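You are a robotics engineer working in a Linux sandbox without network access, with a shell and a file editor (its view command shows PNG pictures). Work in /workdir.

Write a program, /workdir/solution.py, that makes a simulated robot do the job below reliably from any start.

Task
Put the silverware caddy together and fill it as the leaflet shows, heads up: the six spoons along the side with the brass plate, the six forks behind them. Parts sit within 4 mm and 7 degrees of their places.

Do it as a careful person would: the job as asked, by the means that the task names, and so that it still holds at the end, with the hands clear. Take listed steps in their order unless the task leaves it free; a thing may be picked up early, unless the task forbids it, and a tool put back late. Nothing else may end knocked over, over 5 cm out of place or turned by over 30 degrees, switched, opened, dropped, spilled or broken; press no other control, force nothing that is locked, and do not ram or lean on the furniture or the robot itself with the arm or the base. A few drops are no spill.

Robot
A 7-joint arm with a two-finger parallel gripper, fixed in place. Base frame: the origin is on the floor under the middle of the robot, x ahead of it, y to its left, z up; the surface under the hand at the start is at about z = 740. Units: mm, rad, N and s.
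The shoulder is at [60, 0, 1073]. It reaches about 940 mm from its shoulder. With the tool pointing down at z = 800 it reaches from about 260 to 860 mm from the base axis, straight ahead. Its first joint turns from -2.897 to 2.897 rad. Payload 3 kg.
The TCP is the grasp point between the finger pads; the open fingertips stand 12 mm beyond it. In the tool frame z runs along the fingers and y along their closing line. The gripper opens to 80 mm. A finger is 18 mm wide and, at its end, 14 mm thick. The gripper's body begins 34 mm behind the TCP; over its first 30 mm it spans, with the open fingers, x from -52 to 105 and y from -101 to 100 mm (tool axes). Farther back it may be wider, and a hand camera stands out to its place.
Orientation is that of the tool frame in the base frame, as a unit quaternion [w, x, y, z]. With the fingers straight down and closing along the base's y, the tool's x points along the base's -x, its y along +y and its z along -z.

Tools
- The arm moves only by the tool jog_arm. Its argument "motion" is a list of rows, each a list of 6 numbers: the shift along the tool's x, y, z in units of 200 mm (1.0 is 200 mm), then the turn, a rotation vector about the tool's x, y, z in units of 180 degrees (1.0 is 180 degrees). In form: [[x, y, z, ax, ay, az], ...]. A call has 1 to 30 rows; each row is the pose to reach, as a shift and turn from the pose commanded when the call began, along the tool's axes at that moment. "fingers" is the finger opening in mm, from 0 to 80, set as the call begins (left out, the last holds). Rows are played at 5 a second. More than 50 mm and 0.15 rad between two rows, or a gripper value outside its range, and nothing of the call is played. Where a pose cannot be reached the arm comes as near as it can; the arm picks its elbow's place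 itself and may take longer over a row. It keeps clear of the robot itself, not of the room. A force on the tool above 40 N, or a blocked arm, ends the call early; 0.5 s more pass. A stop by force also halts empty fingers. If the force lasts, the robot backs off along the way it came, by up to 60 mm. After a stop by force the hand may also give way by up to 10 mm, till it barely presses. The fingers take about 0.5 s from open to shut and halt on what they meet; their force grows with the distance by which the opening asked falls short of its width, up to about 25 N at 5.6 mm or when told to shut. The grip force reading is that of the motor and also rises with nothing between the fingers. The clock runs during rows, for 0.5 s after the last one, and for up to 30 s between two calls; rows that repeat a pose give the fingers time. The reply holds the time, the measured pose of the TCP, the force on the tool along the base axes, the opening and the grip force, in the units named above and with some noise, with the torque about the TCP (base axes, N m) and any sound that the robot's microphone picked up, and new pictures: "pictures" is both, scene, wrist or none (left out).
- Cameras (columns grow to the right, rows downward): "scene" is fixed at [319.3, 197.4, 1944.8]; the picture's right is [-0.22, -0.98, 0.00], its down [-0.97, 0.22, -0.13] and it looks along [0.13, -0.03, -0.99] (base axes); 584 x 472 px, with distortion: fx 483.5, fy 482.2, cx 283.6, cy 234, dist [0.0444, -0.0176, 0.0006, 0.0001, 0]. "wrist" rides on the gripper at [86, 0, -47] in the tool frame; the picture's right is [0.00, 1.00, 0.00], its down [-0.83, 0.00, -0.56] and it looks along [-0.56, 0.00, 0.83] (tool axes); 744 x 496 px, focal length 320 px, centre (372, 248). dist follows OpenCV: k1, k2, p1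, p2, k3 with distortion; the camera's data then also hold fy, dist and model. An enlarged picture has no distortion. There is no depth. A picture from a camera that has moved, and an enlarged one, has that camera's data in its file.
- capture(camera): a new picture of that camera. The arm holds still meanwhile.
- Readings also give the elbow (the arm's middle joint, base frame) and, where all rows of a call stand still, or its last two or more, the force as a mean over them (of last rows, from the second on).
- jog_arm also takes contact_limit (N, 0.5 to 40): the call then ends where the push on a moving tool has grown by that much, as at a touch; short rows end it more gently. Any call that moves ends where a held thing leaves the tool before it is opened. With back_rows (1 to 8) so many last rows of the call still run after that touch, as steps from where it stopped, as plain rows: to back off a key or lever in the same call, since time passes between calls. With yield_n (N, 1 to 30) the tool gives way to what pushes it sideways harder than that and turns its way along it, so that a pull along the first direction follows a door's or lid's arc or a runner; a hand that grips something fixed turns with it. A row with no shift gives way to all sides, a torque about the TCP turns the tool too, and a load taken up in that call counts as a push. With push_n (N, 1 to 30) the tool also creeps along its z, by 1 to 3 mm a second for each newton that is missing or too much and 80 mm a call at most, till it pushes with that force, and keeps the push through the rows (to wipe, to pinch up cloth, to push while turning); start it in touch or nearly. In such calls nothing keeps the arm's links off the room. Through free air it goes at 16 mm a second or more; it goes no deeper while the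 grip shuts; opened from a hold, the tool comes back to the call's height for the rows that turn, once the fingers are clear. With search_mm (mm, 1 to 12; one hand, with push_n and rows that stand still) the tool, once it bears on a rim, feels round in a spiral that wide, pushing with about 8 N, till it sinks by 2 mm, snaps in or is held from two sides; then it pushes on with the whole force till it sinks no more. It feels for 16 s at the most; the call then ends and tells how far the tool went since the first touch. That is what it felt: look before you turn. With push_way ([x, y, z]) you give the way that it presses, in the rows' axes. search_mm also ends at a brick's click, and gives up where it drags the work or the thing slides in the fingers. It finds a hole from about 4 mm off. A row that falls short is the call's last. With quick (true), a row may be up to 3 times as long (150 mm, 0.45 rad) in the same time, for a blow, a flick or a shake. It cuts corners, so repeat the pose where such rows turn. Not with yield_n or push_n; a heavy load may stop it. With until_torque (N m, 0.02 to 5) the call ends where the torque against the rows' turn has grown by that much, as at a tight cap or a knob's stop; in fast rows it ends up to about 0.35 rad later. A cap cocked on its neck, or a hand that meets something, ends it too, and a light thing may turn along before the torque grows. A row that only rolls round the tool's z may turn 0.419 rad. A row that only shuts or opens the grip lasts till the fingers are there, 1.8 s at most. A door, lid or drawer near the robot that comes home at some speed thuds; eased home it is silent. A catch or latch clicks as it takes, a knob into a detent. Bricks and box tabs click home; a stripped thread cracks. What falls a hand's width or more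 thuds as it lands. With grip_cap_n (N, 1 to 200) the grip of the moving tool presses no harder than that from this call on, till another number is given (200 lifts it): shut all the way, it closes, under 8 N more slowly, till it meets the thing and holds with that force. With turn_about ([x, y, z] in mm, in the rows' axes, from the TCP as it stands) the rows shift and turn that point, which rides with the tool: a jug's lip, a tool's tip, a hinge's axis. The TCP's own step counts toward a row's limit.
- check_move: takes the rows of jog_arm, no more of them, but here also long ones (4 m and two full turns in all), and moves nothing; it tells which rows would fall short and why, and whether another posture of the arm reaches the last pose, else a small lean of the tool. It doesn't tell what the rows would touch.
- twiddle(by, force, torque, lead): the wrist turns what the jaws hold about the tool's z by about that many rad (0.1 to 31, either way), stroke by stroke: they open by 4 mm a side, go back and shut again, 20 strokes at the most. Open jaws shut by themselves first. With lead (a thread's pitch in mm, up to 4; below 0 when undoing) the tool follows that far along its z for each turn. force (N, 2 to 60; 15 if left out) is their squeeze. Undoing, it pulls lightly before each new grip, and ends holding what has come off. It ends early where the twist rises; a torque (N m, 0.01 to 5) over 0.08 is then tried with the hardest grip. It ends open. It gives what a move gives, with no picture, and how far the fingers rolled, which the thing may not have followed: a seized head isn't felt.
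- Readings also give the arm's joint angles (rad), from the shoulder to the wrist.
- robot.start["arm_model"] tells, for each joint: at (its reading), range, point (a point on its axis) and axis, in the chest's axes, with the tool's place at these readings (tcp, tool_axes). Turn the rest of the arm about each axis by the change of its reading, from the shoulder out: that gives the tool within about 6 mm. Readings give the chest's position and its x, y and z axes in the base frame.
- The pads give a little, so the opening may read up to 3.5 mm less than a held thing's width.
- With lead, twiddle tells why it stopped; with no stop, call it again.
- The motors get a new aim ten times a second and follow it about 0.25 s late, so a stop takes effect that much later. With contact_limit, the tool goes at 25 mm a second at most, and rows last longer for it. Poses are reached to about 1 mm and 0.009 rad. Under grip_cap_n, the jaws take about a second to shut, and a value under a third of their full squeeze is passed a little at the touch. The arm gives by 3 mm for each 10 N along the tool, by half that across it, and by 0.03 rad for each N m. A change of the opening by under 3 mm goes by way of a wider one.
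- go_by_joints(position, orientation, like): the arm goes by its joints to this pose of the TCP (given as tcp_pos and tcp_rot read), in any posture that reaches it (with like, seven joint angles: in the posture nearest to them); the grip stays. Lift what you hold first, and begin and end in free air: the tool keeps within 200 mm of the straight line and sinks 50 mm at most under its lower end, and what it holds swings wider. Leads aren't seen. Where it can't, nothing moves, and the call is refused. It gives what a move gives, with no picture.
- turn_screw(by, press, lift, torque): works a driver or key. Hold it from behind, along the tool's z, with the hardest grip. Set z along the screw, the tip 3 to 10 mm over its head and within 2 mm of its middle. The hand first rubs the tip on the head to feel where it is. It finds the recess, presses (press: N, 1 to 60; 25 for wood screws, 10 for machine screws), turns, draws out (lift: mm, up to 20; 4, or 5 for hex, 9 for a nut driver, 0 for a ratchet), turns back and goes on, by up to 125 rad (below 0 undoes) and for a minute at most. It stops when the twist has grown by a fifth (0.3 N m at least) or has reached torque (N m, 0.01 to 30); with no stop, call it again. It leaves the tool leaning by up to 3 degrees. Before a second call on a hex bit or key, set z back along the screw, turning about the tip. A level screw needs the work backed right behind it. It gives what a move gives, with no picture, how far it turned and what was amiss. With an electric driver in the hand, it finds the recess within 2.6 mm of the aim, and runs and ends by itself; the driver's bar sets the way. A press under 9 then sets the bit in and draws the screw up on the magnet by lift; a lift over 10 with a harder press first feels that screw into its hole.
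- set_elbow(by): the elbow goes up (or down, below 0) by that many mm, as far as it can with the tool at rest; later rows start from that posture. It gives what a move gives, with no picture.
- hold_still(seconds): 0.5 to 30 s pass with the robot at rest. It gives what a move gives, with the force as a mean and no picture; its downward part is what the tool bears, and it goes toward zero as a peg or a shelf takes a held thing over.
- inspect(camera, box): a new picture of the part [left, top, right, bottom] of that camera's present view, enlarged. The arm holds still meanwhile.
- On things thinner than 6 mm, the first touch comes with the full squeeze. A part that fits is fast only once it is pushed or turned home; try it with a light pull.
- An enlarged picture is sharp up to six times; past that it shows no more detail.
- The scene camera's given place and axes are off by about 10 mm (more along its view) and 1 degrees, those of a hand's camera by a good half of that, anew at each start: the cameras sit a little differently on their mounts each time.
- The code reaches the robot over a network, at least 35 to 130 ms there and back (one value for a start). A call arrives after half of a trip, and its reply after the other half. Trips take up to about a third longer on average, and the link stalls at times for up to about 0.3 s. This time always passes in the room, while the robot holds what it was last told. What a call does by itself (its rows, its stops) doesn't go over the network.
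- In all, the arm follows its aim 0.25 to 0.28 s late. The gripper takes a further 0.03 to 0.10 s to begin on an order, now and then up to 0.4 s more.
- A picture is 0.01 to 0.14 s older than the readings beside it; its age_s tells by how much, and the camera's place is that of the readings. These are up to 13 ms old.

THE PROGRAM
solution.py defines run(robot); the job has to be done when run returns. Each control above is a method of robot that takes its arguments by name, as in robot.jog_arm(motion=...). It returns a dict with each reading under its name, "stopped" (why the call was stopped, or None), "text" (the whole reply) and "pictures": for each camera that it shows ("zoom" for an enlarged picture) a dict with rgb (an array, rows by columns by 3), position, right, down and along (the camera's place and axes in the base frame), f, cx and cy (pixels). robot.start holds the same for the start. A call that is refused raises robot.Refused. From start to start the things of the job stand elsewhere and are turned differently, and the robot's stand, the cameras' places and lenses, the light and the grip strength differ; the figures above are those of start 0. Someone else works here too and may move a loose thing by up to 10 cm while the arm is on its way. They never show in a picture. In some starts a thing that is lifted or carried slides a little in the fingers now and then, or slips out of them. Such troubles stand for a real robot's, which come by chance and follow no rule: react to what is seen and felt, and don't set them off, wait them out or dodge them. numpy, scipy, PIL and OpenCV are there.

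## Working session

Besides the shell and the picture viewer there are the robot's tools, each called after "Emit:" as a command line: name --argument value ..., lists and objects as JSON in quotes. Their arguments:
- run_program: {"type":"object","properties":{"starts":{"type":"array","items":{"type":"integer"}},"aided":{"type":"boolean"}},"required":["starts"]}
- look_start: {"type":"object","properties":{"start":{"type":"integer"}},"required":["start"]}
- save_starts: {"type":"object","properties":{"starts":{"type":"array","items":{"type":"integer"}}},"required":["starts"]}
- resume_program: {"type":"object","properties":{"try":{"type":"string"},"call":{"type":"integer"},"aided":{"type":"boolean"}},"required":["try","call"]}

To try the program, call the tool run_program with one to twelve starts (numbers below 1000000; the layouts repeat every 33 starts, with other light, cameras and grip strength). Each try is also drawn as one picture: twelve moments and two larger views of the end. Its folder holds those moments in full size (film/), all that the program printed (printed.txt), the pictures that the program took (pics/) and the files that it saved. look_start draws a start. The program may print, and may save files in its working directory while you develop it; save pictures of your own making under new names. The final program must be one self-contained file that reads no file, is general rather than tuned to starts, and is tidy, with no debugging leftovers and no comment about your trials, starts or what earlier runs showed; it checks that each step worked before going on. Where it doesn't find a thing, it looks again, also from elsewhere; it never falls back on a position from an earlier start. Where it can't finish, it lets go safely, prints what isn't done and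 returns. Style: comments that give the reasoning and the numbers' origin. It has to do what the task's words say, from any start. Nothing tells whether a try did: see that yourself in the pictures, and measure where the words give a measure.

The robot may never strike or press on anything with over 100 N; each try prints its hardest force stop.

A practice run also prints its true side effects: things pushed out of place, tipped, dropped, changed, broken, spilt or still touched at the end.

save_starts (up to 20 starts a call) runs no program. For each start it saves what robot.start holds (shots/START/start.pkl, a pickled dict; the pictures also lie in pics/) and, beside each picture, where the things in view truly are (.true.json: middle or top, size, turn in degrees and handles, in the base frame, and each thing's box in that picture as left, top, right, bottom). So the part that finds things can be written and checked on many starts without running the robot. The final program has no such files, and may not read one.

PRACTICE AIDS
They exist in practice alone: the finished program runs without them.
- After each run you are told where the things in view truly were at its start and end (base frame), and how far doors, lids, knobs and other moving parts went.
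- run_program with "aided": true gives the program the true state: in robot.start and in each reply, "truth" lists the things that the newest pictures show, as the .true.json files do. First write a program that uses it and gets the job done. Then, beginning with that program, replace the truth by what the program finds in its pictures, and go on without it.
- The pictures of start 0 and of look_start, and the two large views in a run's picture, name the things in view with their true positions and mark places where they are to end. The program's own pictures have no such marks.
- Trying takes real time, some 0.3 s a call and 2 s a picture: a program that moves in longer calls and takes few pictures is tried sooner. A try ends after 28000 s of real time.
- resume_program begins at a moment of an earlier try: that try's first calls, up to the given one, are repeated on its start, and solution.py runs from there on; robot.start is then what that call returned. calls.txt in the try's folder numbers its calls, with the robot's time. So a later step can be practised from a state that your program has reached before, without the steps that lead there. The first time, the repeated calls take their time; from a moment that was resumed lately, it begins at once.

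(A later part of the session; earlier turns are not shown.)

```bash
cd /workdir; cat src/c_arm.py src/d_job.py
```

```text
# ---------------------------------------------------------------- the arm

def tool_pose(point, yaw, lean=0.0):
    """The fingers down at the point, the camera looking toward the yaw.

    With a lean the fingertips point that way too, by so many degrees.
    """
    return shift(*point) @ turn(z=yaw) @ turn(y=180 - lean)


def yaw_of(pose):
    return heading(pose[:3, 1]) - 90


def is_level(pose):
    """Whether the fingers point more sideways than down."""
    return pose[2, 2] > -0.6


def raised(pose, height):
    return shift(z=height) @ pose


def askew(pose, angle):
    """The pose turned on the spot about the vertical."""
    return placed_at(turn(z=angle) @ pose, pose[:3, 3])


def between(start, goal, stride):
    """Poses along the straight way to the goal, within a row's 50 mm and 0.15 rad."""
    way, spin = goal[:3, 3] - start[:3, 3], rotation_vector(inverse(start) @ goal)
    count = int(max(norm(way) / stride, norm(spin) / min(8.0, stride))) + 1
    return [shift(*way * part) @ start @ turn(*spin * part) for part in np.arange(1, count + 1) / count]


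class Arm:
    """Moves the tool to poses in the base frame.

    Rows count from the pose last commanded, which the robot does not report,
    so it is kept here as the aim.
    """

    # From the robot's arm model: the wrist's centre lies 207 mm behind the TCP
    # and 88 mm off the tool's axis, on the side that the last joint turns it to.
    WRIST_BEHIND, WRIST_ASIDE, LAST_JOINT = 207.0, 88.0, (-117.0, 207.0)
    # Shoulder to elbow, elbow to wrist, and the angle by which that line leaves the forearm's own axis.
    UPPER_ARM, FOREARM, FOREARM_CRANK = 326.6, 392.8, 12.1
    # The hand's turn from the line out from the shoulder. Past the last joint's
    # end the elbow swings aside, which gives some 20 degrees more.
    SWIVEL = (-112.0, 230.0)

    def __init__(self, robot):
        self.robot = robot
        self.reading = robot.start
        self.aim = self.pose
        self.shoulder = np.add(robot.start["chest position"], robot.start["arm_model"]["point"][1])

    @property
    def pose(self):
        w, x, y, z = self.reading["tcp_rot"]
        pose = shift(*self.reading["tcp_pos"])
        pose[:3, :3] = Rotation.from_quat([x, y, z, w]).as_matrix()
        return pose

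    @property
    def opening(self):
        return self.reading["width"]

    def bearing(self, point):
        return heading(point - self.shoulder)

    def radius(self, point):
        return norm((point - self.shoulder)[:2])

    def around(self, bearing, radius, height):
        return np.append((self.shoulder + radius * direction(bearing))[:2], height)

    def swivel(self, pose):
        """The hand's turn from the line out from the shoulder, cut where the last joint cannot go."""
        middle = 0 if is_level(pose) else np.mean(self.SWIVEL)
        return wrap(yaw_of(pose) - self.bearing(pose[:3, 3]) - middle) + middle

    def offline(self, pose):
        """How far to the side the axis of a level hand passes the shoulder."""
        return abs(carry(inverse(pose), self.shoulder)[1])

    def wrist(self, pose):
        """In the tool's frame: the side on which the wrist's centre lies, and the line from there to the shoulder."""
        shoulder = carry(inverse(pose), self.shoulder)
        side, middle = heading(shoulder), np.mean(self.SWIVEL)
        if not is_level(pose):
            side = np.clip(wrap(side - middle) + middle, *self.LAST_JOINT)
        return side, shoulder - self.WRIST_ASIDE * direction(side) + self.WRIST_BEHIND * UP

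    def slack(self, pose):
        """How much farther than this pose the arm could stretch."""
        return self.UPPER_ARM + self.FOREARM - norm(self.wrist(pose)[1])

    def swing(self, pose):
        """How many degrees the elbow has to swing aside for this pose; the straighter the arm, the more."""
        side, line = self.wrist(pose)
        cosine = (self.FOREARM ** 2 + line @ line - self.UPPER_ARM ** 2) / (2 * self.FOREARM * norm(line))
        cone = np.arccos(min(cosine, 1)) + np.radians(self.FOREARM_CRANK)
        return np.degrees(np.arcsin(min(abs(line @ direction(side + 90)) / norm(line) / np.sin(cone), 1)))

    def spans(self, pose, slack):
        """Whether the arm is long enough for the pose; past 40 degrees of swing, rows run other joints to their ends."""
        return self.slack(pose) > slack and self.swing(pose) < 40

    def reaches(self, pose, slack=10.0):
        if is_level(pose):
            # Joint 5 ends 16 degrees short of a half turn, so no posture
            # serves if the hand's axis passes within 110 mm of the shoulder.
            return self.spans(pose, slack) and self.offline(pose) > 200
        # Leaning outward by over 22 degrees, the wrist comes straight unless the arm is stretched out.
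        straight = pose[:3, 2] @ direction(self.bearing(pose[:3, 3])) > np.sin(np.radians(22)) and self.slack(pose) > 50
        return (self.spans(pose, slack) and self.radius(pose[:3, 3]) > 240 and not straight
                and self.SWIVEL[0] < self.swivel(pose) < self.SWIVEL[1])

    def sweep(self, start, goal, stride=45.0):
        """Poses round the shoulder to the goal, the hand turning the way its last joint allows."""
        if is_level(start) != is_level(goal):
            # The wrist only comes level while the fingers point across the arm.
            across = np.clip(self.swivel(start if is_level(start) else goal), -90, 90)
            point = (start[:3, 3] + goal[:3, 3]) / 2
            halfway = tool_pose(point, self.bearing(point) + across, -45)
            return self.arc(start, halfway, stride) + self.arc(halfway, goal, stride)
        return self.arc(start, goal, stride)

    def arc(self, start, goal, stride):
        def polar(pose):
            point = pose[:3, 3]
            return np.array([self.bearing(point), self.radius(point), point[2], self.swivel(pose)])

        first, change = polar(start), polar(goal) - polar(start)
        change[0] = wrap(change[0])
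        tilts = [turn(z=-yaw_of(pose)) @ placed_at(pose, np.zeros(3)) for pose in (start, goal)]
        tilting = rotation_vector(inverse(tilts[0]) @ tilts[1])
        length = norm([np.radians(change[0]) * max(first[1], first[1] + change[1]), *change[1:3]])
        count = int(max(length / stride, (abs(change[0] + change[3]) + norm(tilting)) / 8)) + 1
        poses = []
        for part in np.arange(1, count + 1) / count:
            bearing, radius, height, swivel = first + change * part
            poses.append(shift(*self.around(bearing, radius, height)) @ turn(z=bearing + swivel)
                         @ tilts[0] @ turn(*tilting * part))
        return poses

    def play(self, poses, picture=False, **options):
        """Go through the poses; gives why the robot stopped early, or None."""
        for first in range(0, len(poses), 30):
            chunk = poses[first:first + 30]
            steps = [inverse(self.aim) @ pose for pose in chunk]
            rows = [[*map(float, step[:3, 3] / 200), *map(float, rotation_vector(step) / 180)] for step in steps]
            if picture and first + 30 >= len(poses):
                options["pictures"] = "wrist"
            self.reading = self.robot.jog_arm(motion=rows, **options)
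            if self.reading["stopped"]:
                self.aim = self.pose
                return self.reading["stopped"]
            self.aim = chunk[-1]
        return None

    def follow(self, poses, **options):
        """Go through the poses, where nothing should be in the way."""
        stopped = self.play(poses, **options)
        if stopped:
            raise Trouble(f"the move was {stopped.split(';')[0]}")
        miss = inverse(self.aim) @ self.pose
        # The arm lags a fast move by up to 3 mm; much more means that it could not follow.
        if norm(miss[:3, 3]) > 15 or norm(rotation_vector(miss)) > 4:
            self.aim = self.pose
            raise Trouble("the arm fell short of its aim")
        # A stop leaves the aim known only roughly, and the miss tells by how
        # much. But each move also lands some 0.5 mm off at random, so only
        # half of the miss is believed at a time.
        self.aim = self.aim @ twist(np.append(miss[:3, 3], rotation_vector(miss)) / 2)

    def raise_elbow(self):
        """Bring the elbow back up if it has swung aside; rows leave it wherever it has got to."""
        wrist = carry(self.aim, [0, 0, -self.WRIST_BEHIND])
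        if abs((self.reading["elbow"] - self.shoulder) @ direction(self.bearing(wrist) + 90)) > 70:
            self.reading = self.robot.set_elbow(by=200.0)

    def twisted(self):
        """Rows let the third joint drift by some 30 degrees with each part, and past 60 the arm turns over."""
        return abs(np.degrees(self.reading["joint angles"][2])) > 30

    def untwist(self, goal):
        """Go by the joints to a pose high in free air, with the elbow up and the whole arm in one plane."""
        like = np.radians([self.bearing(goal[:3, 3]), -25, 0, 135, 0, 70, 0])
        x, y, z, w = Rotation.from_matrix(goal[:3, :3]).as_quat().tolist()
        self.reading = self.robot.go_by_joints(position=goal[:3, 3].tolist(), orientation=[w, x, y, z],
                                               like=like.tolist())
        self.aim = self.pose

    def move(self, goal, stride=40.0, **options):
        self.follow(between(self.aim, goal, stride), **options)

    def touch(self, goal, force=3.0, stride=2.0):
        """Creep toward the goal; gives whether something was met on the way.

        A stop takes effect 0.25 s late and the arm yields 0.3 mm to the
        newton, so 2 mm a row adds some 8 N to the force asked for.
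        """
        stopped = self.play(between(self.aim, goal, stride), contact_limit=force)
        if stopped and "left the tool" in stopped:
            raise Trouble("the part slipped out of the fingers")
        return bool(stopped)

    def feel_for_hole(self):
        """Let the robot press the held part on a rim and feel round until it sinks."""
        self.play([self.aim] * 5, push_n=8.0, search_mm=4.0, push_way=[float(part) for part in -self.aim[2, :3]])
        self.aim = self.pose

    def settle(self, goal, tolerance=0.5, point=(0, 0, 0)):
        """Go to the goal over again until a point that rides on the tool is where the goal has it."""
        for _ in range(5):
            self.move(goal, stride=8.0)
            miss = carry(goal, point) - carry(self.pose, point)
            if norm(miss[:2]) < tolerance and abs(miss[2]) < 2 * tolerance:
                break

    def fingers(self, opening):
        """Open or shut the fingers and wait for them; gives the opening then read."""
        self.follow([self.aim] * 3, fingers=float(opening))
        return self.opening


# ---------------------------------------------------------------- knowing where things are

FIRST_TABLE_HEIGHT = 740.0      # as the robot's data give it; felt exactly later


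class Bench:
    """The arm, its camera, and what is known of the things on the table."""

    def __init__(self, robot):
        self.arm = Arm(robot)
        self.mount = NOMINAL_MOUNT
        self.table = FIRST_TABLE_HEIGHT
        self.base = None
        self.loose = []         # things lying about
        self.holders = []
        self.vacated = []       # poses of a lying piece on table that has been cleared
        self.staged = None      # a piece that stands in the caddy on its way to its place
        self.fitted = []        # the places of the caddy that have their part
        self.held = None        # the part in the hand, with its pose in the tool frame
        self.fallen = []        # parts that slipped out of the fingers, as they were at that moment

    # ------------------------------------------------------------ things

    def caddy(self):
        """The base and what has been put on it."""
        if self.base is None:
            return []
        seats = [(place[0], seat_of(place)) for place in self.fitted] + [self.staged] * bool(self.staged)
        return [self.base] + [Thing(kind, self.base.pose @ seat) for kind, seat in seats]

    def things(self):
        return self.caddy() + self.loose + self.holders

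    def obstacles(self, but=None):
        return np.vstack([np.zeros((0, 3))] + [thing.points for thing in self.things() if thing is not but])

    # ------------------------------------------------------------ travelling

    def travel(self, goal, opening=None, **options):
        """Go up, across and down to the goal, no higher than it takes to pass 20 mm clear of everything."""
        arm = self.arm
        boxes = hand_boxes(arm.opening if opening is None else opening)
        if self.held:
            lumps = [carry(self.held.pose, solid.corners) for solid in self.held.shape.solids]
            boxes = np.concatenate([boxes, [(lump.min(0), lump.max(0)) for lump in lumps]])
        points = self.obstacles()
        start = arm.aim
        for height in np.arange(0, 300, 15) + max(start[2, 3], goal[2, 3]):
            first, last = (self.within_reach(raised(pose, height - pose[2, 3])) for pose in (start, goal))
            if min(gap(boxes, pose, points) for pose in [first] + arm.sweep(first, last, 20.0)) > 20:
                break
        else:
            raise Trouble("there is no clear way for the hand")
        # The arm cuts corners unless a row is repeated there.
        poses = between(start, first, 40) + [first] if height > start[2, 3] + 1 else []
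        poses += [self.within_reach(pose) for pose in arm.sweep(first, last, 38.0)]
        if norm(last[:3, 3] - goal[:3, 3]) > 1:
            poses += [last] + between(last, goal, 40)
        if opening is not None:
            options["fingers"] = float(opening)
        arm.follow(poses + [goal] * 2, **options)

    def rest(self):
        """Draw the hand back and put the arm in its plain posture.

        Going by the joints it may sink 50 mm and tilt, so it starts 200 mm over the tallest piece.
        """
        arm = self.arm
        bearing = arm.bearing(self.base.middle if self.base else arm.aim[:3, 3])
        home = tool_pose(arm.around(bearing, 400, self.table + 410), bearing)
        try:
            self.travel(home)
        except Trouble:
            # A twisted arm may fall short, which does no harm once it is up.
            if arm.pose[2, 3] < home[2, 3] - 40:
                raise
        arm.untwist(home)

    def within_reach(self, pose):
        """The pose, drawn toward the shoulder as far as the arm's length demands."""
        inward = shift(*-2 * direction(self.arm.bearing(pose[:3, 3])))
        while not self.arm.spans(pose, 9) and self.arm.radius(pose[:3, 3]) > 300:
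            pose = inward @ pose
        return pose

    # ------------------------------------------------------------ looking

    def last_view(self):
        """The picture that came with the last move."""
        return View(self.arm.reading["pictures"]["wrist"], self.arm.pose, self.arm.opening, self.mount, self.table)

    def look(self):
        self.arm.follow([self.arm.aim], picture=True)
        return self.last_view()

    def look_at(self, point, height=240.0, yaw=None, slant=14.0, lean=-8.0):
        """A picture of the point from that height over it, the line of sight so far off the vertical.

        The fingers hide what lies more than 49 degrees off the tool's axis
        and the picture ends at -4, so slant less lean should be near 22.
        """
        yaw = self.arm.bearing(point) if yaw is None else yaw
        eye = point + height * (UP - np.tan(np.radians(slant)) * direction(yaw))
        pose = self.within_reach(tool_pose(eye, yaw, lean) @ shift(*-self.mount[:3, 3]))
        close = 260 - self.arm.radius(pose[:3, 3])
        pose = shift(*max(close, 0) * direction(self.arm.bearing(point))) @ pose
        pose = raised(pose, self.headroom(pose))
        self.travel(self.within_reach(pose), opening=None if self.held else 80, picture=True)
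        return self.last_view()

    def headroom(self, pose):
        """How far the open hand has to be raised from this pose to be well clear."""
        boxes, points = hand_boxes(80), self.obstacles()
        return next((rise for rise in range(0, 200, 10) if gap(boxes, raised(pose, rise), points) > 25), 200)

    def take_in(self, view, *more):
        """Bring the loose things up to date from a picture, the ends from more; gives those that are seen whole."""
        caddy = self.caddy()
        ends = find_ends([view, *more], caddy, self.base.middle)
        tall = caddy + ends
        fallen = any(thing.kind == "rail" for thing in self.fallen)
        rails = find_rails(view, tall, fallen) if self.missing("rail") else []
        found = [thing for thing in ends + rails + find_cutlery(view, tall)
                 if not any(thing.overlaps(part) for part in caddy[1:])]
        kept = []
        for old in self.loose:
            twins = [new for new in found if new.overlaps(old)]
            others = [thing for thing in tall if not thing.overlaps(old)]
            in_sight = view.distance(old, others) < np.inf
            gone = in_sight and agreement([view], old, others)[0] < 0.4
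            # A measure from nearer stands for as long as it matches the picture.
            if not gone and all(new.distance > 1.3 * old.distance for new in twins):
                found = [new for new in found if new not in twins]
                kept.append(old)
        self.loose = kept + found
        return [thing for thing in found if thing.distance < np.inf]

    def missing(self, kind):
        """How many parts of a kind the caddy still lacks."""
        return sum(place[0] == kind and place not in self.fitted for place in PLACES)

    def find_again(self, thing):
        """Measure a loose thing afresh; it may have been moved by up to 10 cm."""
        def alike(other):
            return other.kind == thing.kind or {other.kind, thing.kind} == set(CUTLERY)

        for farther, turned in ((0, 0), (0, 0), (100, 0), (0, 20)):
            point, yaw = thing.middle, self.arm.bearing(thing.middle) + turned
            thing.distance = np.inf
            if thing.kind == "end":
                # A standing end is seen best from its flat side; two pictures also tell if it has fallen.
                yaw += np.clip(wrap(heading(thing.pose[:3, 1]) - yaw, 180), -60, 60) * thing.stands
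                views = [self.look_at(point, 210.0 + farther, yaw + aside, 34, 12) for aside in (30, -30)]
            else:
                views = [self.look_at(point, (340.0 if thing.kind == "rail" else 230.0) + farther, yaw, 20, -3)]
            whole = self.take_in(*views)
            near = [other for other in self.loose if alike(other) and norm(other.middle - point) < 130]
            if near:
                thing = min(near, key=lambda other: norm(other.middle - point))
                if thing in whole and norm(thing.middle - point) < 40:
                    return thing
        self.loose = [other for other in self.loose if other is not thing]
        raise Trouble(f"the {thing.kind} is not where it was")

    def search(self, kind):
        """The loose things of a kind; if none is known, the table round the base is looked over until one is."""
        def known():
            return [thing for thing in self.loose if thing.kind == kind]

        bearing, radius = self.arm.bearing(self.base.middle), self.arm.radius(self.base.middle)
        spots = [self.arm.around(bearing + turned, radius + farther, self.table) for turned, farther in
                 ((0, -140), (30, -40), (-30, -40), (48, 60), (-48, 60), (15, 80), (-15, 80), (35, -200), (-35, -200))]
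        while spots and not known():
            # What stands shows best from the side, what lies from above.
            slant, lean = (32, 12) if kind == "end" else (14, -8)
            self.take_in(self.look_at(spots.pop(0), 340.0, None, slant, lean))
        if not known() and kind in CUTLERY:
            for piece in [thing for thing in self.loose if thing.kind in CUTLERY]:
                self.take_in(self.look_at(piece.middle, 200.0))
        if not known():
            raise Trouble(f"no loose {kind} is to be seen")
        return known()

    def take_stock(self, holes):
        """See which of these holes have a piece in them, from one side after another until all are known."""
        unseen = list(holes)
        for turned in (0, 35, -35, 70, -70):
            if not unseen:
                break
            point = np.mean([carry(self.base.pose @ seat_of(hole), [0, 0, HANDLE_LENGTH]) for hole in unseen], 0)
            view = self.look_at(point, 210.0, self.arm.bearing(point) + turned, 36, 10)
            for hole in list(unseen):
                filled = shows_handle(view, self.base.pose @ seat_of(hole), self.caddy())
                print("stock", hole, turned, filled)  #DBG
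                if filled is not None:
                    unseen.remove(hole)
                if filled is False and hole in self.fitted:
                    self.fitted.remove(hole)
                if filled and hole not in self.fitted:
                    self.staged = hole[0], seat_of(hole)

    # ------------------------------------------------------------ the base and the camera

    def find_base(self):
        """Sweep the camera round from where the hand starts until the whole base is in a picture."""
        start = self.arm.bearing(self.arm.pose[:3, 3])
        for radius in (600, 480, 720):
            for turned in (0, 30, -30, 60, -60):
                view = self.look_at(self.arm.around(start + turned, radius, self.table), 390.0, slant=16)
                for base in find_long_part(view, "base", rises=range(-12, 13, 6)):
                    if view.shows(base.points).mean() > 0.9 and agreement([view], base)[0] > 0.8:
                        point = np.append(base.pose[:2, 3], self.table + BASE_HEIGHT)
                        return Thing("base", shift(*point) @ turn(z=heading(base.pose[:3, 0])))
        raise Trouble("the base is not to be seen")

    def calibrate(self):
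        """Find the base, its brass side, the table's height and the camera's true place on the hand."""
        self.base = self.find_base()
        point = self.base.pose[:3, 3]
        yaw = self.arm.bearing(point) + wrap(heading(self.base.pose[:3, 1]) - self.arm.bearing(point), 180)
        # Turning, leaning and shifting the hand aside between the pictures
        # sets an error of the camera's place apart from one of the base's.
        left, right = np.clip([yaw + 75, yaw - 75], *self.arm.bearing(point) + np.array([-100, 100]))
        sights = [(-130, 270, left, 22, 0), (0, 260, yaw, 10, -14), (130, 270, right, 22, 0),
                  (-110, 250, yaw, 20, -4), (90, 230, yaw, 40, 12)]
        views = [self.look_at(point + aside * direction(way + 90), height, way, slant, lean)
                 for aside, height, way, slant, lean in sights]
        bases = find_long_part(views[1], "base", rises=range(-18, 19, 6))
        if not bases:
            raise Trouble("the base is not where it was")
        point = np.append(bases[0].pose[:2, 3], point[2])
        base = Thing("base", shift(*point) @ turn(z=heading(bases[0].pose[:3, 0])))
        views[1].mount = inverse(views[1].tool) @ base.pose @ inverse(bases[0].pose) @ views[1].camera
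        for view in views:
            view.mount = views[1].mount
        share, _ = fit(views, base, (20, 20, 0, 0, 0, 3), reaches=(14, 10, 8, 6, 4, 3, 2, 2),
                       mount_freedom=(10, 10, 10, 1, 1, 1))
        least = min(agreement([view], base)[0] for view in views)
        print("calib", round(share, 2), round(least, 2), base.pose[:3, 3], heading(base.pose[:3, 0]))  #DBG
        if share < 0.75 or least < 0.55:
            raise Trouble("the pictures of the base do not agree")
        self.base, self.mount = base, views[0].mount
        self.turn_to_brass(views[-1])
        self.feel_table()

    def check_base(self):
        """Follow the base if it has been moved."""
        def measure(pose):
            base = Thing("base", pose)
            parts = [Thing(part.kind, pose @ inverse(self.base.pose) @ part.pose) for part in self.caddy()[1:]]
            return fit([view], base, others=parts, reaches=(6, 4, 3, 2))[0], base

        view = self.look_at(self.base.middle, 320.0, None, 18, -4)
        share, base = measure(self.base.pose)
        print("base", share, base.middle - self.base.middle)  #DBG
        if share < 0.6:
            for found in find_long_part(view, "base"):
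                # Of its two ways round, the nearer one keeps the brass on its side.
                share, base = measure(found.pose @ turn(z=180 * (found.pose[:3, 0] @ self.base.pose[:3, 0] < 0)))
        # One picture is good to about 1 mm, the five of the calibration to less.
        if share >= 0.6 and norm(base.points - self.base.points).max() > 2:
            self.base = base

    def turn_to_brass(self, view):
        """Turn the base's frame so that the brass plate is on its side of -y."""
        def brass(view):
            facing = self.base.pose @ turn(z=180 * (carry(inverse(self.base.pose), view.camera[:3, 3])[1] > 0))
            patches = [[(side * x, -62, z) for x in stretch for side in (-1, 1) for z in (-16, -13, -10)]
                       for stretch in (range(4, 44, 4), range(64, 104, 4))]
            yellow = np.median(np.log(view.colours(view.project(carry(facing, patches))) + BLACK_LEVEL) @ WOOD, 1)
            print("brass", yellow)  #DBG
            # The plate is 100 mm long; the slate beside it gives the colour to compare with.
            return facing if yellow[0] - yellow[1] > 0.25 else None

        point, yaw = self.base.pose[:3, 3], yaw_of(view.tool)
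        pose = brass(view)
        for turned in (180, 0, 180):
            if pose is None:
                swivel = np.clip(wrap(yaw + turned - self.arm.bearing(point) - 45) + 45, -95, 185)
                pose = brass(self.look_at(point, 190.0, self.arm.bearing(point) + swivel, 38, 0))
        if pose is None:
            raise Trouble("the brass plate is not to be seen")
        self.base.pose = pose

    def feel_table(self):
        """Touch the middle of the base; pictures alone give heights only to a few mm."""
        above = tool_pose(self.base.pose[:3, 3] + (FINGERTIP + 7) * UP, self.arm.bearing(self.base.middle))
        self.travel(raised(above, 20), opening=3)
        self.arm.move(above)
        if not self.arm.touch(raised(above, -14), stride=1.0):
            raise Trouble("the base was not felt where it was seen")
        error = self.arm.pose[2, 3] - FINGERTIP - self.base.pose[2, 3]
        print("table", error)  #DBG
        self.arm.move(raised(above, 30))
        self.table += error
        self.base.pose = raised(self.base.pose, error)
        self.mount = shift(z=-error) @ self.mount
```

```bash
cd /workdir; cat src/e_hands.py; sed -n 1,250p src/f_job.py
```

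```text
# ---------------------------------------------------------------- handling

EMPTY = 1.2     # fingers that read less hold nothing; the thinnest grip, on a fork's head, reads 3


def low_grip(x, yaw, lean=0.0):
    """The tool's pose for a part lying along x on a table at z = 0.

    With their lowest corner 2.5 mm over the table, the fingers still have half their pads on the part.
    """
    angle = np.radians(lean)
    return tool_pose([x, 0, 2.5 + FINGERTIP * np.cos(angle) + 9 * abs(np.sin(angle))], yaw, lean)


class Hands(Bench):
    """Taking, carrying and letting go, the same for every kind of part."""

    def __init__(self, robot):
        super().__init__(robot)
        self.taken = None       # the held part as it was before it was lifted
        self.gripped = None     # its pose in the tool frame as the fingers shut

    def room(self, poses, opening, but=None, slack=10.0):
        """The hand's least distance from other things at these poses; -inf if one is out of reach."""
        if not all(self.arm.reaches(pose, slack) for pose in poses):
            return -np.inf
        boxes, points = hand_boxes(opening), self.obstacles(but)
        return min(gap(boxes, pose, points) for pose in poses)

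    def grasp(self, thing, grip, opening, width, skew=0.0):
        """Take a thing of that width; the grip is the tool's pose in the thing's frame once the fingers are shut."""
        arm = self.arm
        goal = askew(thing.pose @ grip, skew)
        over = thing.points[:, 2].max() + FINGERTIP + 6 - goal[2, 3]
        self.travel(raised(goal, over + 20), opening, picture=thing in self.loose)
        if thing in self.loose and not self.still_there(thing):
            # A fresh measure tells whether it was moved or only hard to make out.
            again = self.find_again(thing)
            if norm(again.middle - thing.middle) > 2.5 or angle_between(again.pose[:3, 0], thing.pose[:3, 0]) % 177 > 3:
                raise Trouble(f"the {thing.kind} has been moved")
            thing = again
            self.travel(raised(goal, over + 20), opening)
        arm.settle(raised(goal, over), 0.7)
        if arm.touch(goal, stride=3.0):
            if arm.pose[2, 3] > goal[2, 3] + 2:
                raise Trouble(f"the fingers met something on their way round the {thing.kind}")
            # Fingertips that bear on the table jam as they shut.
            arm.move(raised(arm.pose, 1.5))
        read = arm.fingers(0)
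        print("grasp", thing.kind, read, carry(inverse(arm.pose), goal[:3, 3]))  #DBG
        # The pads give, so the opening reads up to 3.5 mm too little.
        if not width - 4.5 < read < width + 2.5:
            raise Trouble(f"the fingers shut to {read:.0f} mm, which is not the {thing.kind}'s width")
        # The pads centre the thing and turn it square to them.
        x, _, z = carry(inverse(arm.pose), goal[:3, 3])
        self.taken, self.gripped = thing, shift(x, 0, z) @ inverse(grip)
        self.held = Thing(thing.kind, self.gripped)
        self.loose = [other for other in self.loose if other is not thing]

    def still_there(self, thing):
        """Whether the picture just taken shows the thing where it was measured."""
        seen = Thing(thing.kind, thing.pose)
        share, _ = fit([self.last_view()], seen, (1.5, 1.5, 0, 0, 0, 0.5), others=self.caddy(),
                       reaches=(6, 4, 3, 2), close=thing.kind in CUTLERY)
        print("last look", thing.kind, share, seen.middle - thing.middle)  #DBG
        return share > (0.75 if thing.stands else 0.6) and norm(seen.middle - thing.middle) < 3

    def release(self, back=30.0, wider=8.0):
        """Open the fingers a little and draw them back."""
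        self.held = None
        self.arm.fingers(min(self.arm.opening + wider, 80))
        self.arm.move(self.within_reach(self.arm.aim @ shift(z=-back)), stride=15.0)

    def set_down(self, pose):
        """Carry the held part to this pose on the table and leave it there."""
        self.travel(raised(pose @ inverse(self.held.pose), 30))
        return self.let_down(pose)

    def let_down(self, pose):
        """Lower the held part to this pose and let go."""
        self.arm.touch(raised(pose @ inverse(self.held.pose), -0.5), stride=3.0)
        self.loose.append(Thing(self.held.kind, pose))
        self.release()
        return self.loose[-1]

    def measure_held(self):
        """Correct, from the picture just taken, where the held part sits in the hand.

        Between the pads it can slide, and swing about their closing line.
        Their give and a head's curve allow a little of the rest.
        """
        view, kind, caddy = self.last_view(), self.held.kind, self.caddy()
        unmoved = Thing(kind, view.tool @ self.gripped)

        def attempt(slide, swing, reaches):
            thing = Thing(kind, shift(z=-slide) @ view.tool @ turn(y=swing) @ self.gripped)
            fit([view], thing, (2, 0.6, 4, 2, 4, 0.5), view.tool, caddy, reaches, close=True)
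            # Edges that run along the pads match whatever the slide, so the others get half the say.
            _, rate, offsets, found = measure_edges(view, thing, caddy, 2.5, close=True)
            hits, telling = found & (abs(offsets) < 1.5), 1 - (rate @ view.tool[:3, 1] / norm(rate)) ** 2
            share = (hits.mean() + hits @ telling / telling.sum()) / 2 if len(hits) > 20 else 0.0
            # Among many tries one may match by chance, so a far one has to match better.
            return share - norm(thing.points - unmoved.points).mean() / 200, thing

        tries = [attempt(0, 0, reaches) for reaches in ((4, 3, 2), (12, 8, 5, 3, 2))]
        # A part in its expected place scores 0.7 to 0.95; below that the search is widened.
        for enough, slides, swings in ((0.72, (-8, -4, 4, 8, 12, 16, 20), [0]),
                                       (0.66, range(0, 31, 6), [-30, -21, -12, -5, 5, 12, 21, 30])):
            if max(share for share, _ in tries) < enough:
                tries += [attempt(slide, swing, (8, 5, 3, 2)) for slide in slides for swing in swings]
        share, thing = max(tries, key=lambda pair: pair[0])
        change = inverse(view.tool) @ thing.pose @ inverse(self.gripped)
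        print("held", kind, len(tries), share, change[:3, 3], rotation_vector(change), carry(change, self.gripped[:3, 3]) - self.gripped[:3, 3])  #DBG
        if share < 0.5:
            return
        if kind not in CUTLERY:
            # Flat pads on flat faces leave no other freedom, and the grip
            # itself is better known than this measure's 3 mm or 2 degrees.
            motion = np.append(change[:3, 3], rotation_vector(change)) * [1, 0, 1, 0, 1, 0]
            change = twist(motion * (abs(motion) > [2.5, 0, 2.5, 0, 1.5, 0]).any())
        self.held.pose = change @ self.gripped

    def insert(self, seat, depth, short=lambda: -5.0, aside=(0, 0, 0)):
        """Carry the held part over its seat on the base and lower it by the depth of its joint, less so many mm.

        It is measured on the way, so far aside that no hole's rim is taken for its outline.
        """
        def seated():
            return self.base.pose @ seat @ inverse(self.held.pose)

        for _ in range(3):
            self.travel(shift(*aside) @ raised(seated(), depth + 22), picture=True)
            self.measure_held()
            self.arm.move(raised(seated(), depth + 18), stride=20.0)
            if self.press_home(seated(), depth, short()):
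                return
            self.arm.move(raised(self.arm.aim, seated()[2, 3] + depth + 22 - self.arm.aim[2, 3]), stride=10.0)
        raise Trouble(f"the {self.held.kind} does not go into its seat")

    def press_home(self, goal, depth, short):
        """Lower the tool to the goal, feeling for the way in if the part lands on a rim; gives whether it got there."""
        def home():
            # Farther aside than the search goes, the part has slid off the rim's outer edge instead.
            miss = arm.pose[:3, 3] - goal[:3, 3]
            return miss[2] < (max(short + 2.5, 7) if short > 0 else 2.5) and norm(miss[:2]) < 9

        arm = self.arm
        # A tenon has only 0.5 mm of play, and feeling round for it tends to
        # twist the end in the fingers; so it is first tried 1 mm to each side.
        nudges = [(0, 0), (1, 0), (-1, 0), (0, 1), (0, -1)] if self.held.kind == "end" else [(0, 0)]
        for x, y in nudges:
            aim = shift(*self.base.pose[:3, :3] @ [x, y, 0]) @ goal
            arm.settle(raised(aim, depth + 4), 0.6, self.held.pose[:3, 3])
            # 7 N slides a part down a chamfer and does not yet drag the base.
            arm.touch(raised(aim, short), 7.0, 2.0 if depth < 20 else 3.0)
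            print("stop", self.held.kind, short, arm.pose[:3, 3] - goal[:3, 3], arm.reading["torque"])  #DBG
            if home():
                break
        else:
            arm.feel_for_hole()
            print("search", arm.pose[:3, 3] - goal[:3, 3])  #DBG
        if arm.opening < EMPTY:
            raise Trouble(f"the {self.held.kind} slipped out of the fingers")
        return home()


# ---------------------------------------------------------------- the job

SOCKET_TO_RAIL = SOCKET_DEPTH + SHOULDER_HEIGHT + RAIL_THICKNESS

# 90 mm up the tree, an end's tip stays 5 mm short of the gripper's body. The
# leaning grips are for an end that has fallen and stands askew.
END_GRIPS = [tool_pose([0, 0, 90], yaw, lean) for lean in (0, 12, -12, 24, -24) for yaw in (0, 180)]

# A head is taken by its flat faces this far from the handle's end, which keeps
# the gripper's body 5 mm over the tips of the others. There the faces lean
# toward the hollow side by so many degrees, and are so far apart.
HEAD_HEIGHT = {"fork": 167.0, "spoon": 165.0}
HEAD_SLOPE = {"fork": 11.3, "spoon": 3.1}
HEAD_THICKNESS = {"fork": 3.2, "spoon": 7.5}


def head_grips(kind):
    """The tool's two poses on the head of a standing piece, in the piece's frame."""
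    return [shift(0, 0.5, HEAD_HEIGHT[kind]) @ turn(x=HEAD_SLOPE[kind]) @ tool_pose([0, 0, 0], yaw) for yaw in (0, 180)]


def handle_grip(along, yaw=180, lean=0.0):
    """The tool's pose on the handle of a lying piece, in the piece's frame; at 180 the camera is over the head."""
    return inverse(LYING) @ low_grip(along, yaw, lean)


def topmost(place):
    """The highest pose that the tool takes over a place, in the base's frame."""
    kind = place[0]
    if kind in CUTLERY:
        return raised(seat_of(place) @ head_grips(kind)[0], SOCKET_TO_RAIL + 22)
    return raised(seat_of(place) @ (END_GRIPS[0] if kind == "end" else low_grip(0, 0)), 50)


def pulled(x, pull, spread):
    """How a slab moves that is pulled along y at this x, if it bears on the table that far from its middle."""
    return shift(y=pull * spread ** 2 / (spread ** 2 + x ** 2)) @ turn(z=np.degrees(pull * x / (spread ** 2 + x ** 2)))


def ranked(options, merit, least=-np.inf):
    """The options with more than the least merit, the best first."""
    scored = sorted(((merit(option), option) for option in options), key=lambda pair: -pair[0])
    return [option for worth, option in scored if worth > least]


class Job(Hands):
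    """The steps of the leaflet."""

    def __init__(self, robot):
        super().__init__(robot)
        self.origin = None      # the base's pose as it was first found
        self.hole = None        # the place where each piece of cutlery is first stood up
        self.tried = []         # the ways in which the hand has reached for a far piece since the last one went in
        self.mishaps = Trouble, robot.Refused

    def plan_pull(self):
        """Where along the base to pull, and how far along its y, if some place on it is beyond the arm's reach."""
        arm, base = self.arm, self.base
        farthest = min(PLACES, key=lambda place: arm.slack(base.pose @ topmost(place)))
        lacking = 12 - arm.slack(base.pose @ topmost(farthest))
        print("lacking", lacking, farthest)  #DBG
        if lacking < 0:
            return None
        inward = np.sign(carry(inverse(base.pose), arm.shoulder)[1])
        for side in (-1, 1):
            self.take_in(self.look_at(carry(base.pose, [side * 130, inward * 100, 0]), 340.0))
        ends = [self.find_again(thing) for thing in list(self.loose) if thing.kind == "end"]
        points = np.vstack([self.obstacles(base)] + [Thing("holder", end.pose).points for end in ends])

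        def harmless(x, pull):
            # It bears somewhere between evenly and on its corners alone.
            poses = [base.pose @ pulled(x, pull, spread) for spread in (95, 175)]
            return all(gap(np.array([[BASE.low, BASE.high]]), pose, points) > 6
                       and norm((pose - self.origin)[:3, 3]) < 45
                       and abs(wrap(heading(pose[:3, 0]) - heading(self.origin[:3, 0]))) < 25 for pose in poses)

        options = itertools.product(np.arange(min(lacking + 4, 25), 3, -4), np.sign(farthest[1]) * np.array([90, 45, 0]))
        return next(((x, inward * pull) for pull, x in options
                     if harmless(x, inward * pull) and self.hook(x, inward) is not None), None)

    def hook(self, x, inward):
        """The tool's pose with the fingertips down behind the base, or None if the arm is too short for that.

        Past 25 degrees of lean the camera would rest on the base.
        """
        point = carry(self.base.pose, [x, -inward * (BASE.high[1] + 24), 2])
        poses = [tool_pose(point, self.arm.bearing(point), lean) for lean in range(0, 26, 5)]
        return next((pose for pose in poses if self.room([pose, raised(pose, 30)], 3, slack=5.0) > 2), None)

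    def draw_near(self):
        """Slide the base in until all of it is in reach, but by under 5 cm and 30 degrees; it takes some 15 N."""
        if self.origin is None:
            self.origin = self.base.pose
        while plan := self.plan_pull():
            x, pull = plan
            hook, way = self.hook(x, np.sign(pull)), np.sign(pull) * self.base.pose[:3, 1]
            self.travel(raised(hook, 30), opening=3)
            if self.arm.touch(hook, stride=3.0) or not self.arm.touch(shift(*22 * way) @ hook):
                raise Trouble("the base was not felt where it was seen")
            print("pull", x, pull, carry(inverse(self.base.pose), self.arm.pose[:3, 3]))  #DBG
            self.base = None
            # Under that force the arm gives and the leaning fingers ride up, which loses some 8 mm.
            self.arm.move(shift(*(abs(pull) + 8) * way) @ self.arm.aim, stride=2.0)
            print("pulled", self.arm.reading["contact_force"], self.arm.pose[:3, 3] - self.arm.aim[:3, 3])  #DBG
            self.arm.move(shift(*-12 * way) @ self.arm.aim)
            self.arm.move(self.within_reach(raised(self.arm.aim, 150)))
            self.calibrate()

    def fetch(self, place, awkward=lambda thing: False):
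        """Choose a loose part for the place, the handiest and nearest, and measure it afresh."""
        kind, point = place[0], carry(self.base.pose, seat_of(place)[:3, 3])
        if self.arm.twisted():
            self.rest()
        for _ in HOLES_X:
            things = self.search(kind)
            thing = self.find_again(min(things, key=lambda thing: (awkward(thing), norm(thing.middle - point))))
            # From afar a fork may have passed for a spoon.
            if thing.kind == kind:
                return thing
        raise Trouble(f"what looked like a {kind} is none")

    def choose(self, thing, place, grips, opening, penalty):
        """The grip, and the way round in its seat, that leave the hand the most room at both ends of the trip."""
        def poses_of(option):
            grip, seat = option
            return [thing.pose @ grip, self.base.pose @ seat @ grip]

        def merit(option):
            poses = poses_of(option)
            room = self.room(poses + [raised(pose, 50) for pose in poses], opening, thing)
            # More than 5 mm of room is no better; then the hand should turn little.
            return min(room, 5) - penalty(option[0]) - sum(abs(self.arm.swivel(pose) - 20) for pose in poses) / 500

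        options = itertools.product(grips, [seat_of(place) @ turn(z=way) for way in (0, 180)])
        best = max(options, key=merit)
        if merit(best) < -3:
            raise Trouble(f"there is no room for the hand at the {thing.kind}")
        print("choose", merit(best), best[0][:3, 3], *map(self.arm.swivel, poses_of(best)))  #DBG
        return best

    def tree_grip(self, end):
        """The grip and skew with which the hand takes a lying end most upright, or None if it has no room.

        92 mm up the tree the fingers are clear of the pegs. The skew is for
        the 18 degrees to which the last joint cannot turn.
        """
        def merit(option):
            pose = askew(end.pose @ option[0], option[1])
            return -pose[2, 2] - abs(option[1]) if self.room([pose, raised(pose, 40)], 42, end) > -1 else -np.inf

        face_up = turn(z=180 * (end.pose[2, 1] > 0)) @ shift(y=6 - HANDLE_RADIUS)
        grips = [face_up @ handle_grip(92, lean=lean) for lean in (0, 10, 20, 30)]
        return next(iter(ranked(itertools.product(grips, (0, -10, 10)), merit)), None)

    def set_upright(self, end):
        """Stand a fallen end on the middle of the base with a level hand, to be taken from above like any other."""
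        if self.tree_grip(end) is None:
            raise Trouble("there is no room for the hand at the fallen end")
        grip, skew = self.tree_grip(end)
        self.arm.raise_elbow()
        # The tree reads 24 mm wide there.
        self.grasp(end, grip, 42, 24, skew)
        self.arm.move(raised(self.arm.aim, 40), stride=10.0)
        spot = self.base.pose @ self.staging(shift(z=TENON), grip)[1]
        self.travel(raised(spot @ grip, 30), picture=True)
        self.measure_held()
        end = self.find_again(self.set_down(raised(spot, -2)))
        if not end.stands:
            raise Trouble("the end has fallen over again")
        return end

    def fit_end(self, place):
        end = self.fetch(place, lambda thing: not thing.stands and self.tree_grip(thing) is None)
        if not end.stands:
            end = self.set_upright(end)
        grip, seat = self.choose(end, place, END_GRIPS, 40, lambda grip: angle_between(grip[:3, 2], -UP) / 6)
        self.grasp(end, grip, 40, 12)
        if abs(end.pose[2, 3] - self.table - HOLDER_HEIGHT) < 1:
            self.holders.append(Thing("holder", end.pose))
        self.arm.move(raised(self.arm.aim, TENON + 12), stride=6.0, picture=True)
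        self.measure_held()
        # Held by its tip alone, it would swing at every touch.
        if carry(self.held.pose, [0, 0, 90])[2] > 10:
            self.let_down(end.pose)
            raise Trouble("the end slid down between the fingers")
        self.insert(seat, TENON)
        self.release(50)
        self.confirm(place)

    def fit_rail(self, place):
        rail = self.fetch(place)
        # Off the middle the hand keeps clear of the ends, but the rail's weight then twists at the grip.
        grips = [low_grip(x, yaw) for x in range(-99, 100, 11) for yaw in (0, 180)]
        grip, seat = self.choose(rail, place, grips, 42, lambda grip: abs(grip[0, 3]) / 50)
        self.grasp(rail, grip, 42, 30)
        self.vacated.append(rail)
        self.arm.move(raised(self.arm.aim, 30), stride=10.0)
        self.insert(seat, PEG_TOP - SHOULDER_HEIGHT)
        self.release(50)
        self.confirm(place)

    def confirm(self, place):
        """See that a part is in its place."""
        thing = Thing(place[0], self.base.pose @ seat_of(place))
        view = self.look_at(thing.middle, 260.0, None, 28, 0)
        before = thing.pose  #DBG
        share, _ = fit([view], thing, (1, 1, 0, 0, 0, 0.3), others=self.caddy(), reaches=(3, 2))
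        print("confirm", place, share, (thing.pose - before)[:3, 3])  #DBG
        if share < 0.5:
            raise Trouble(f"the {thing.kind} is not to be seen in its place")
        self.fitted.append(place)

    # ------------------------------------------------------------ cutlery

    def staging(self, seat, grip):
        """How well a level hand can stand a part on this seat, and the part's pose on the base for that.

        Turning the part on its seat chooses the side from which the hand comes.
        """
        def merit(seat):
            goal = self.base.pose @ seat @ grip
            room = self.room([raised(goal, height) for height in (10, 50, SOCKET_TO_RAIL + 15)], 24)
            return min(room, 8) + min(self.arm.offline(goal), 350) / 50

        seat = max((seat @ turn(z=angle) for angle in range(0, 360, 8)), key=merit)
        return merit(seat), seat

    def choose_hole(self):
        """The corner hole that suits a level hand best; of equals, the nearest."""
        def merit(hole):
            radius = self.arm.radius(carry(self.base.pose, seat_of(hole)[:3, 3]))
            return self.staging(seat_of(hole), handle_grip(90))[0] - radius / 100

        return max((hole for hole in HOLES if abs(hole[1]) == max(HOLES_X)), key=merit)

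    def lifting_grip(self, piece, but=None):
        """The grip with which a lying piece can be stood up, or None if it lies out of reach for that.

        The fingers have to stay above the rail, so they go on the top of the
        handle; and the camera has to end up on top, so it is over the head.
        """
        for along, lean in ((90, 10), (90, 0), (85, 0)):
            pose = piece.pose @ handle_grip(along, lean=lean)
            if self.room([pose, raised(pose, 40)], 24, but or piece) > 1:
                return handle_grip(along, lean=lean)
        return None

    def spots(self, piece):
```

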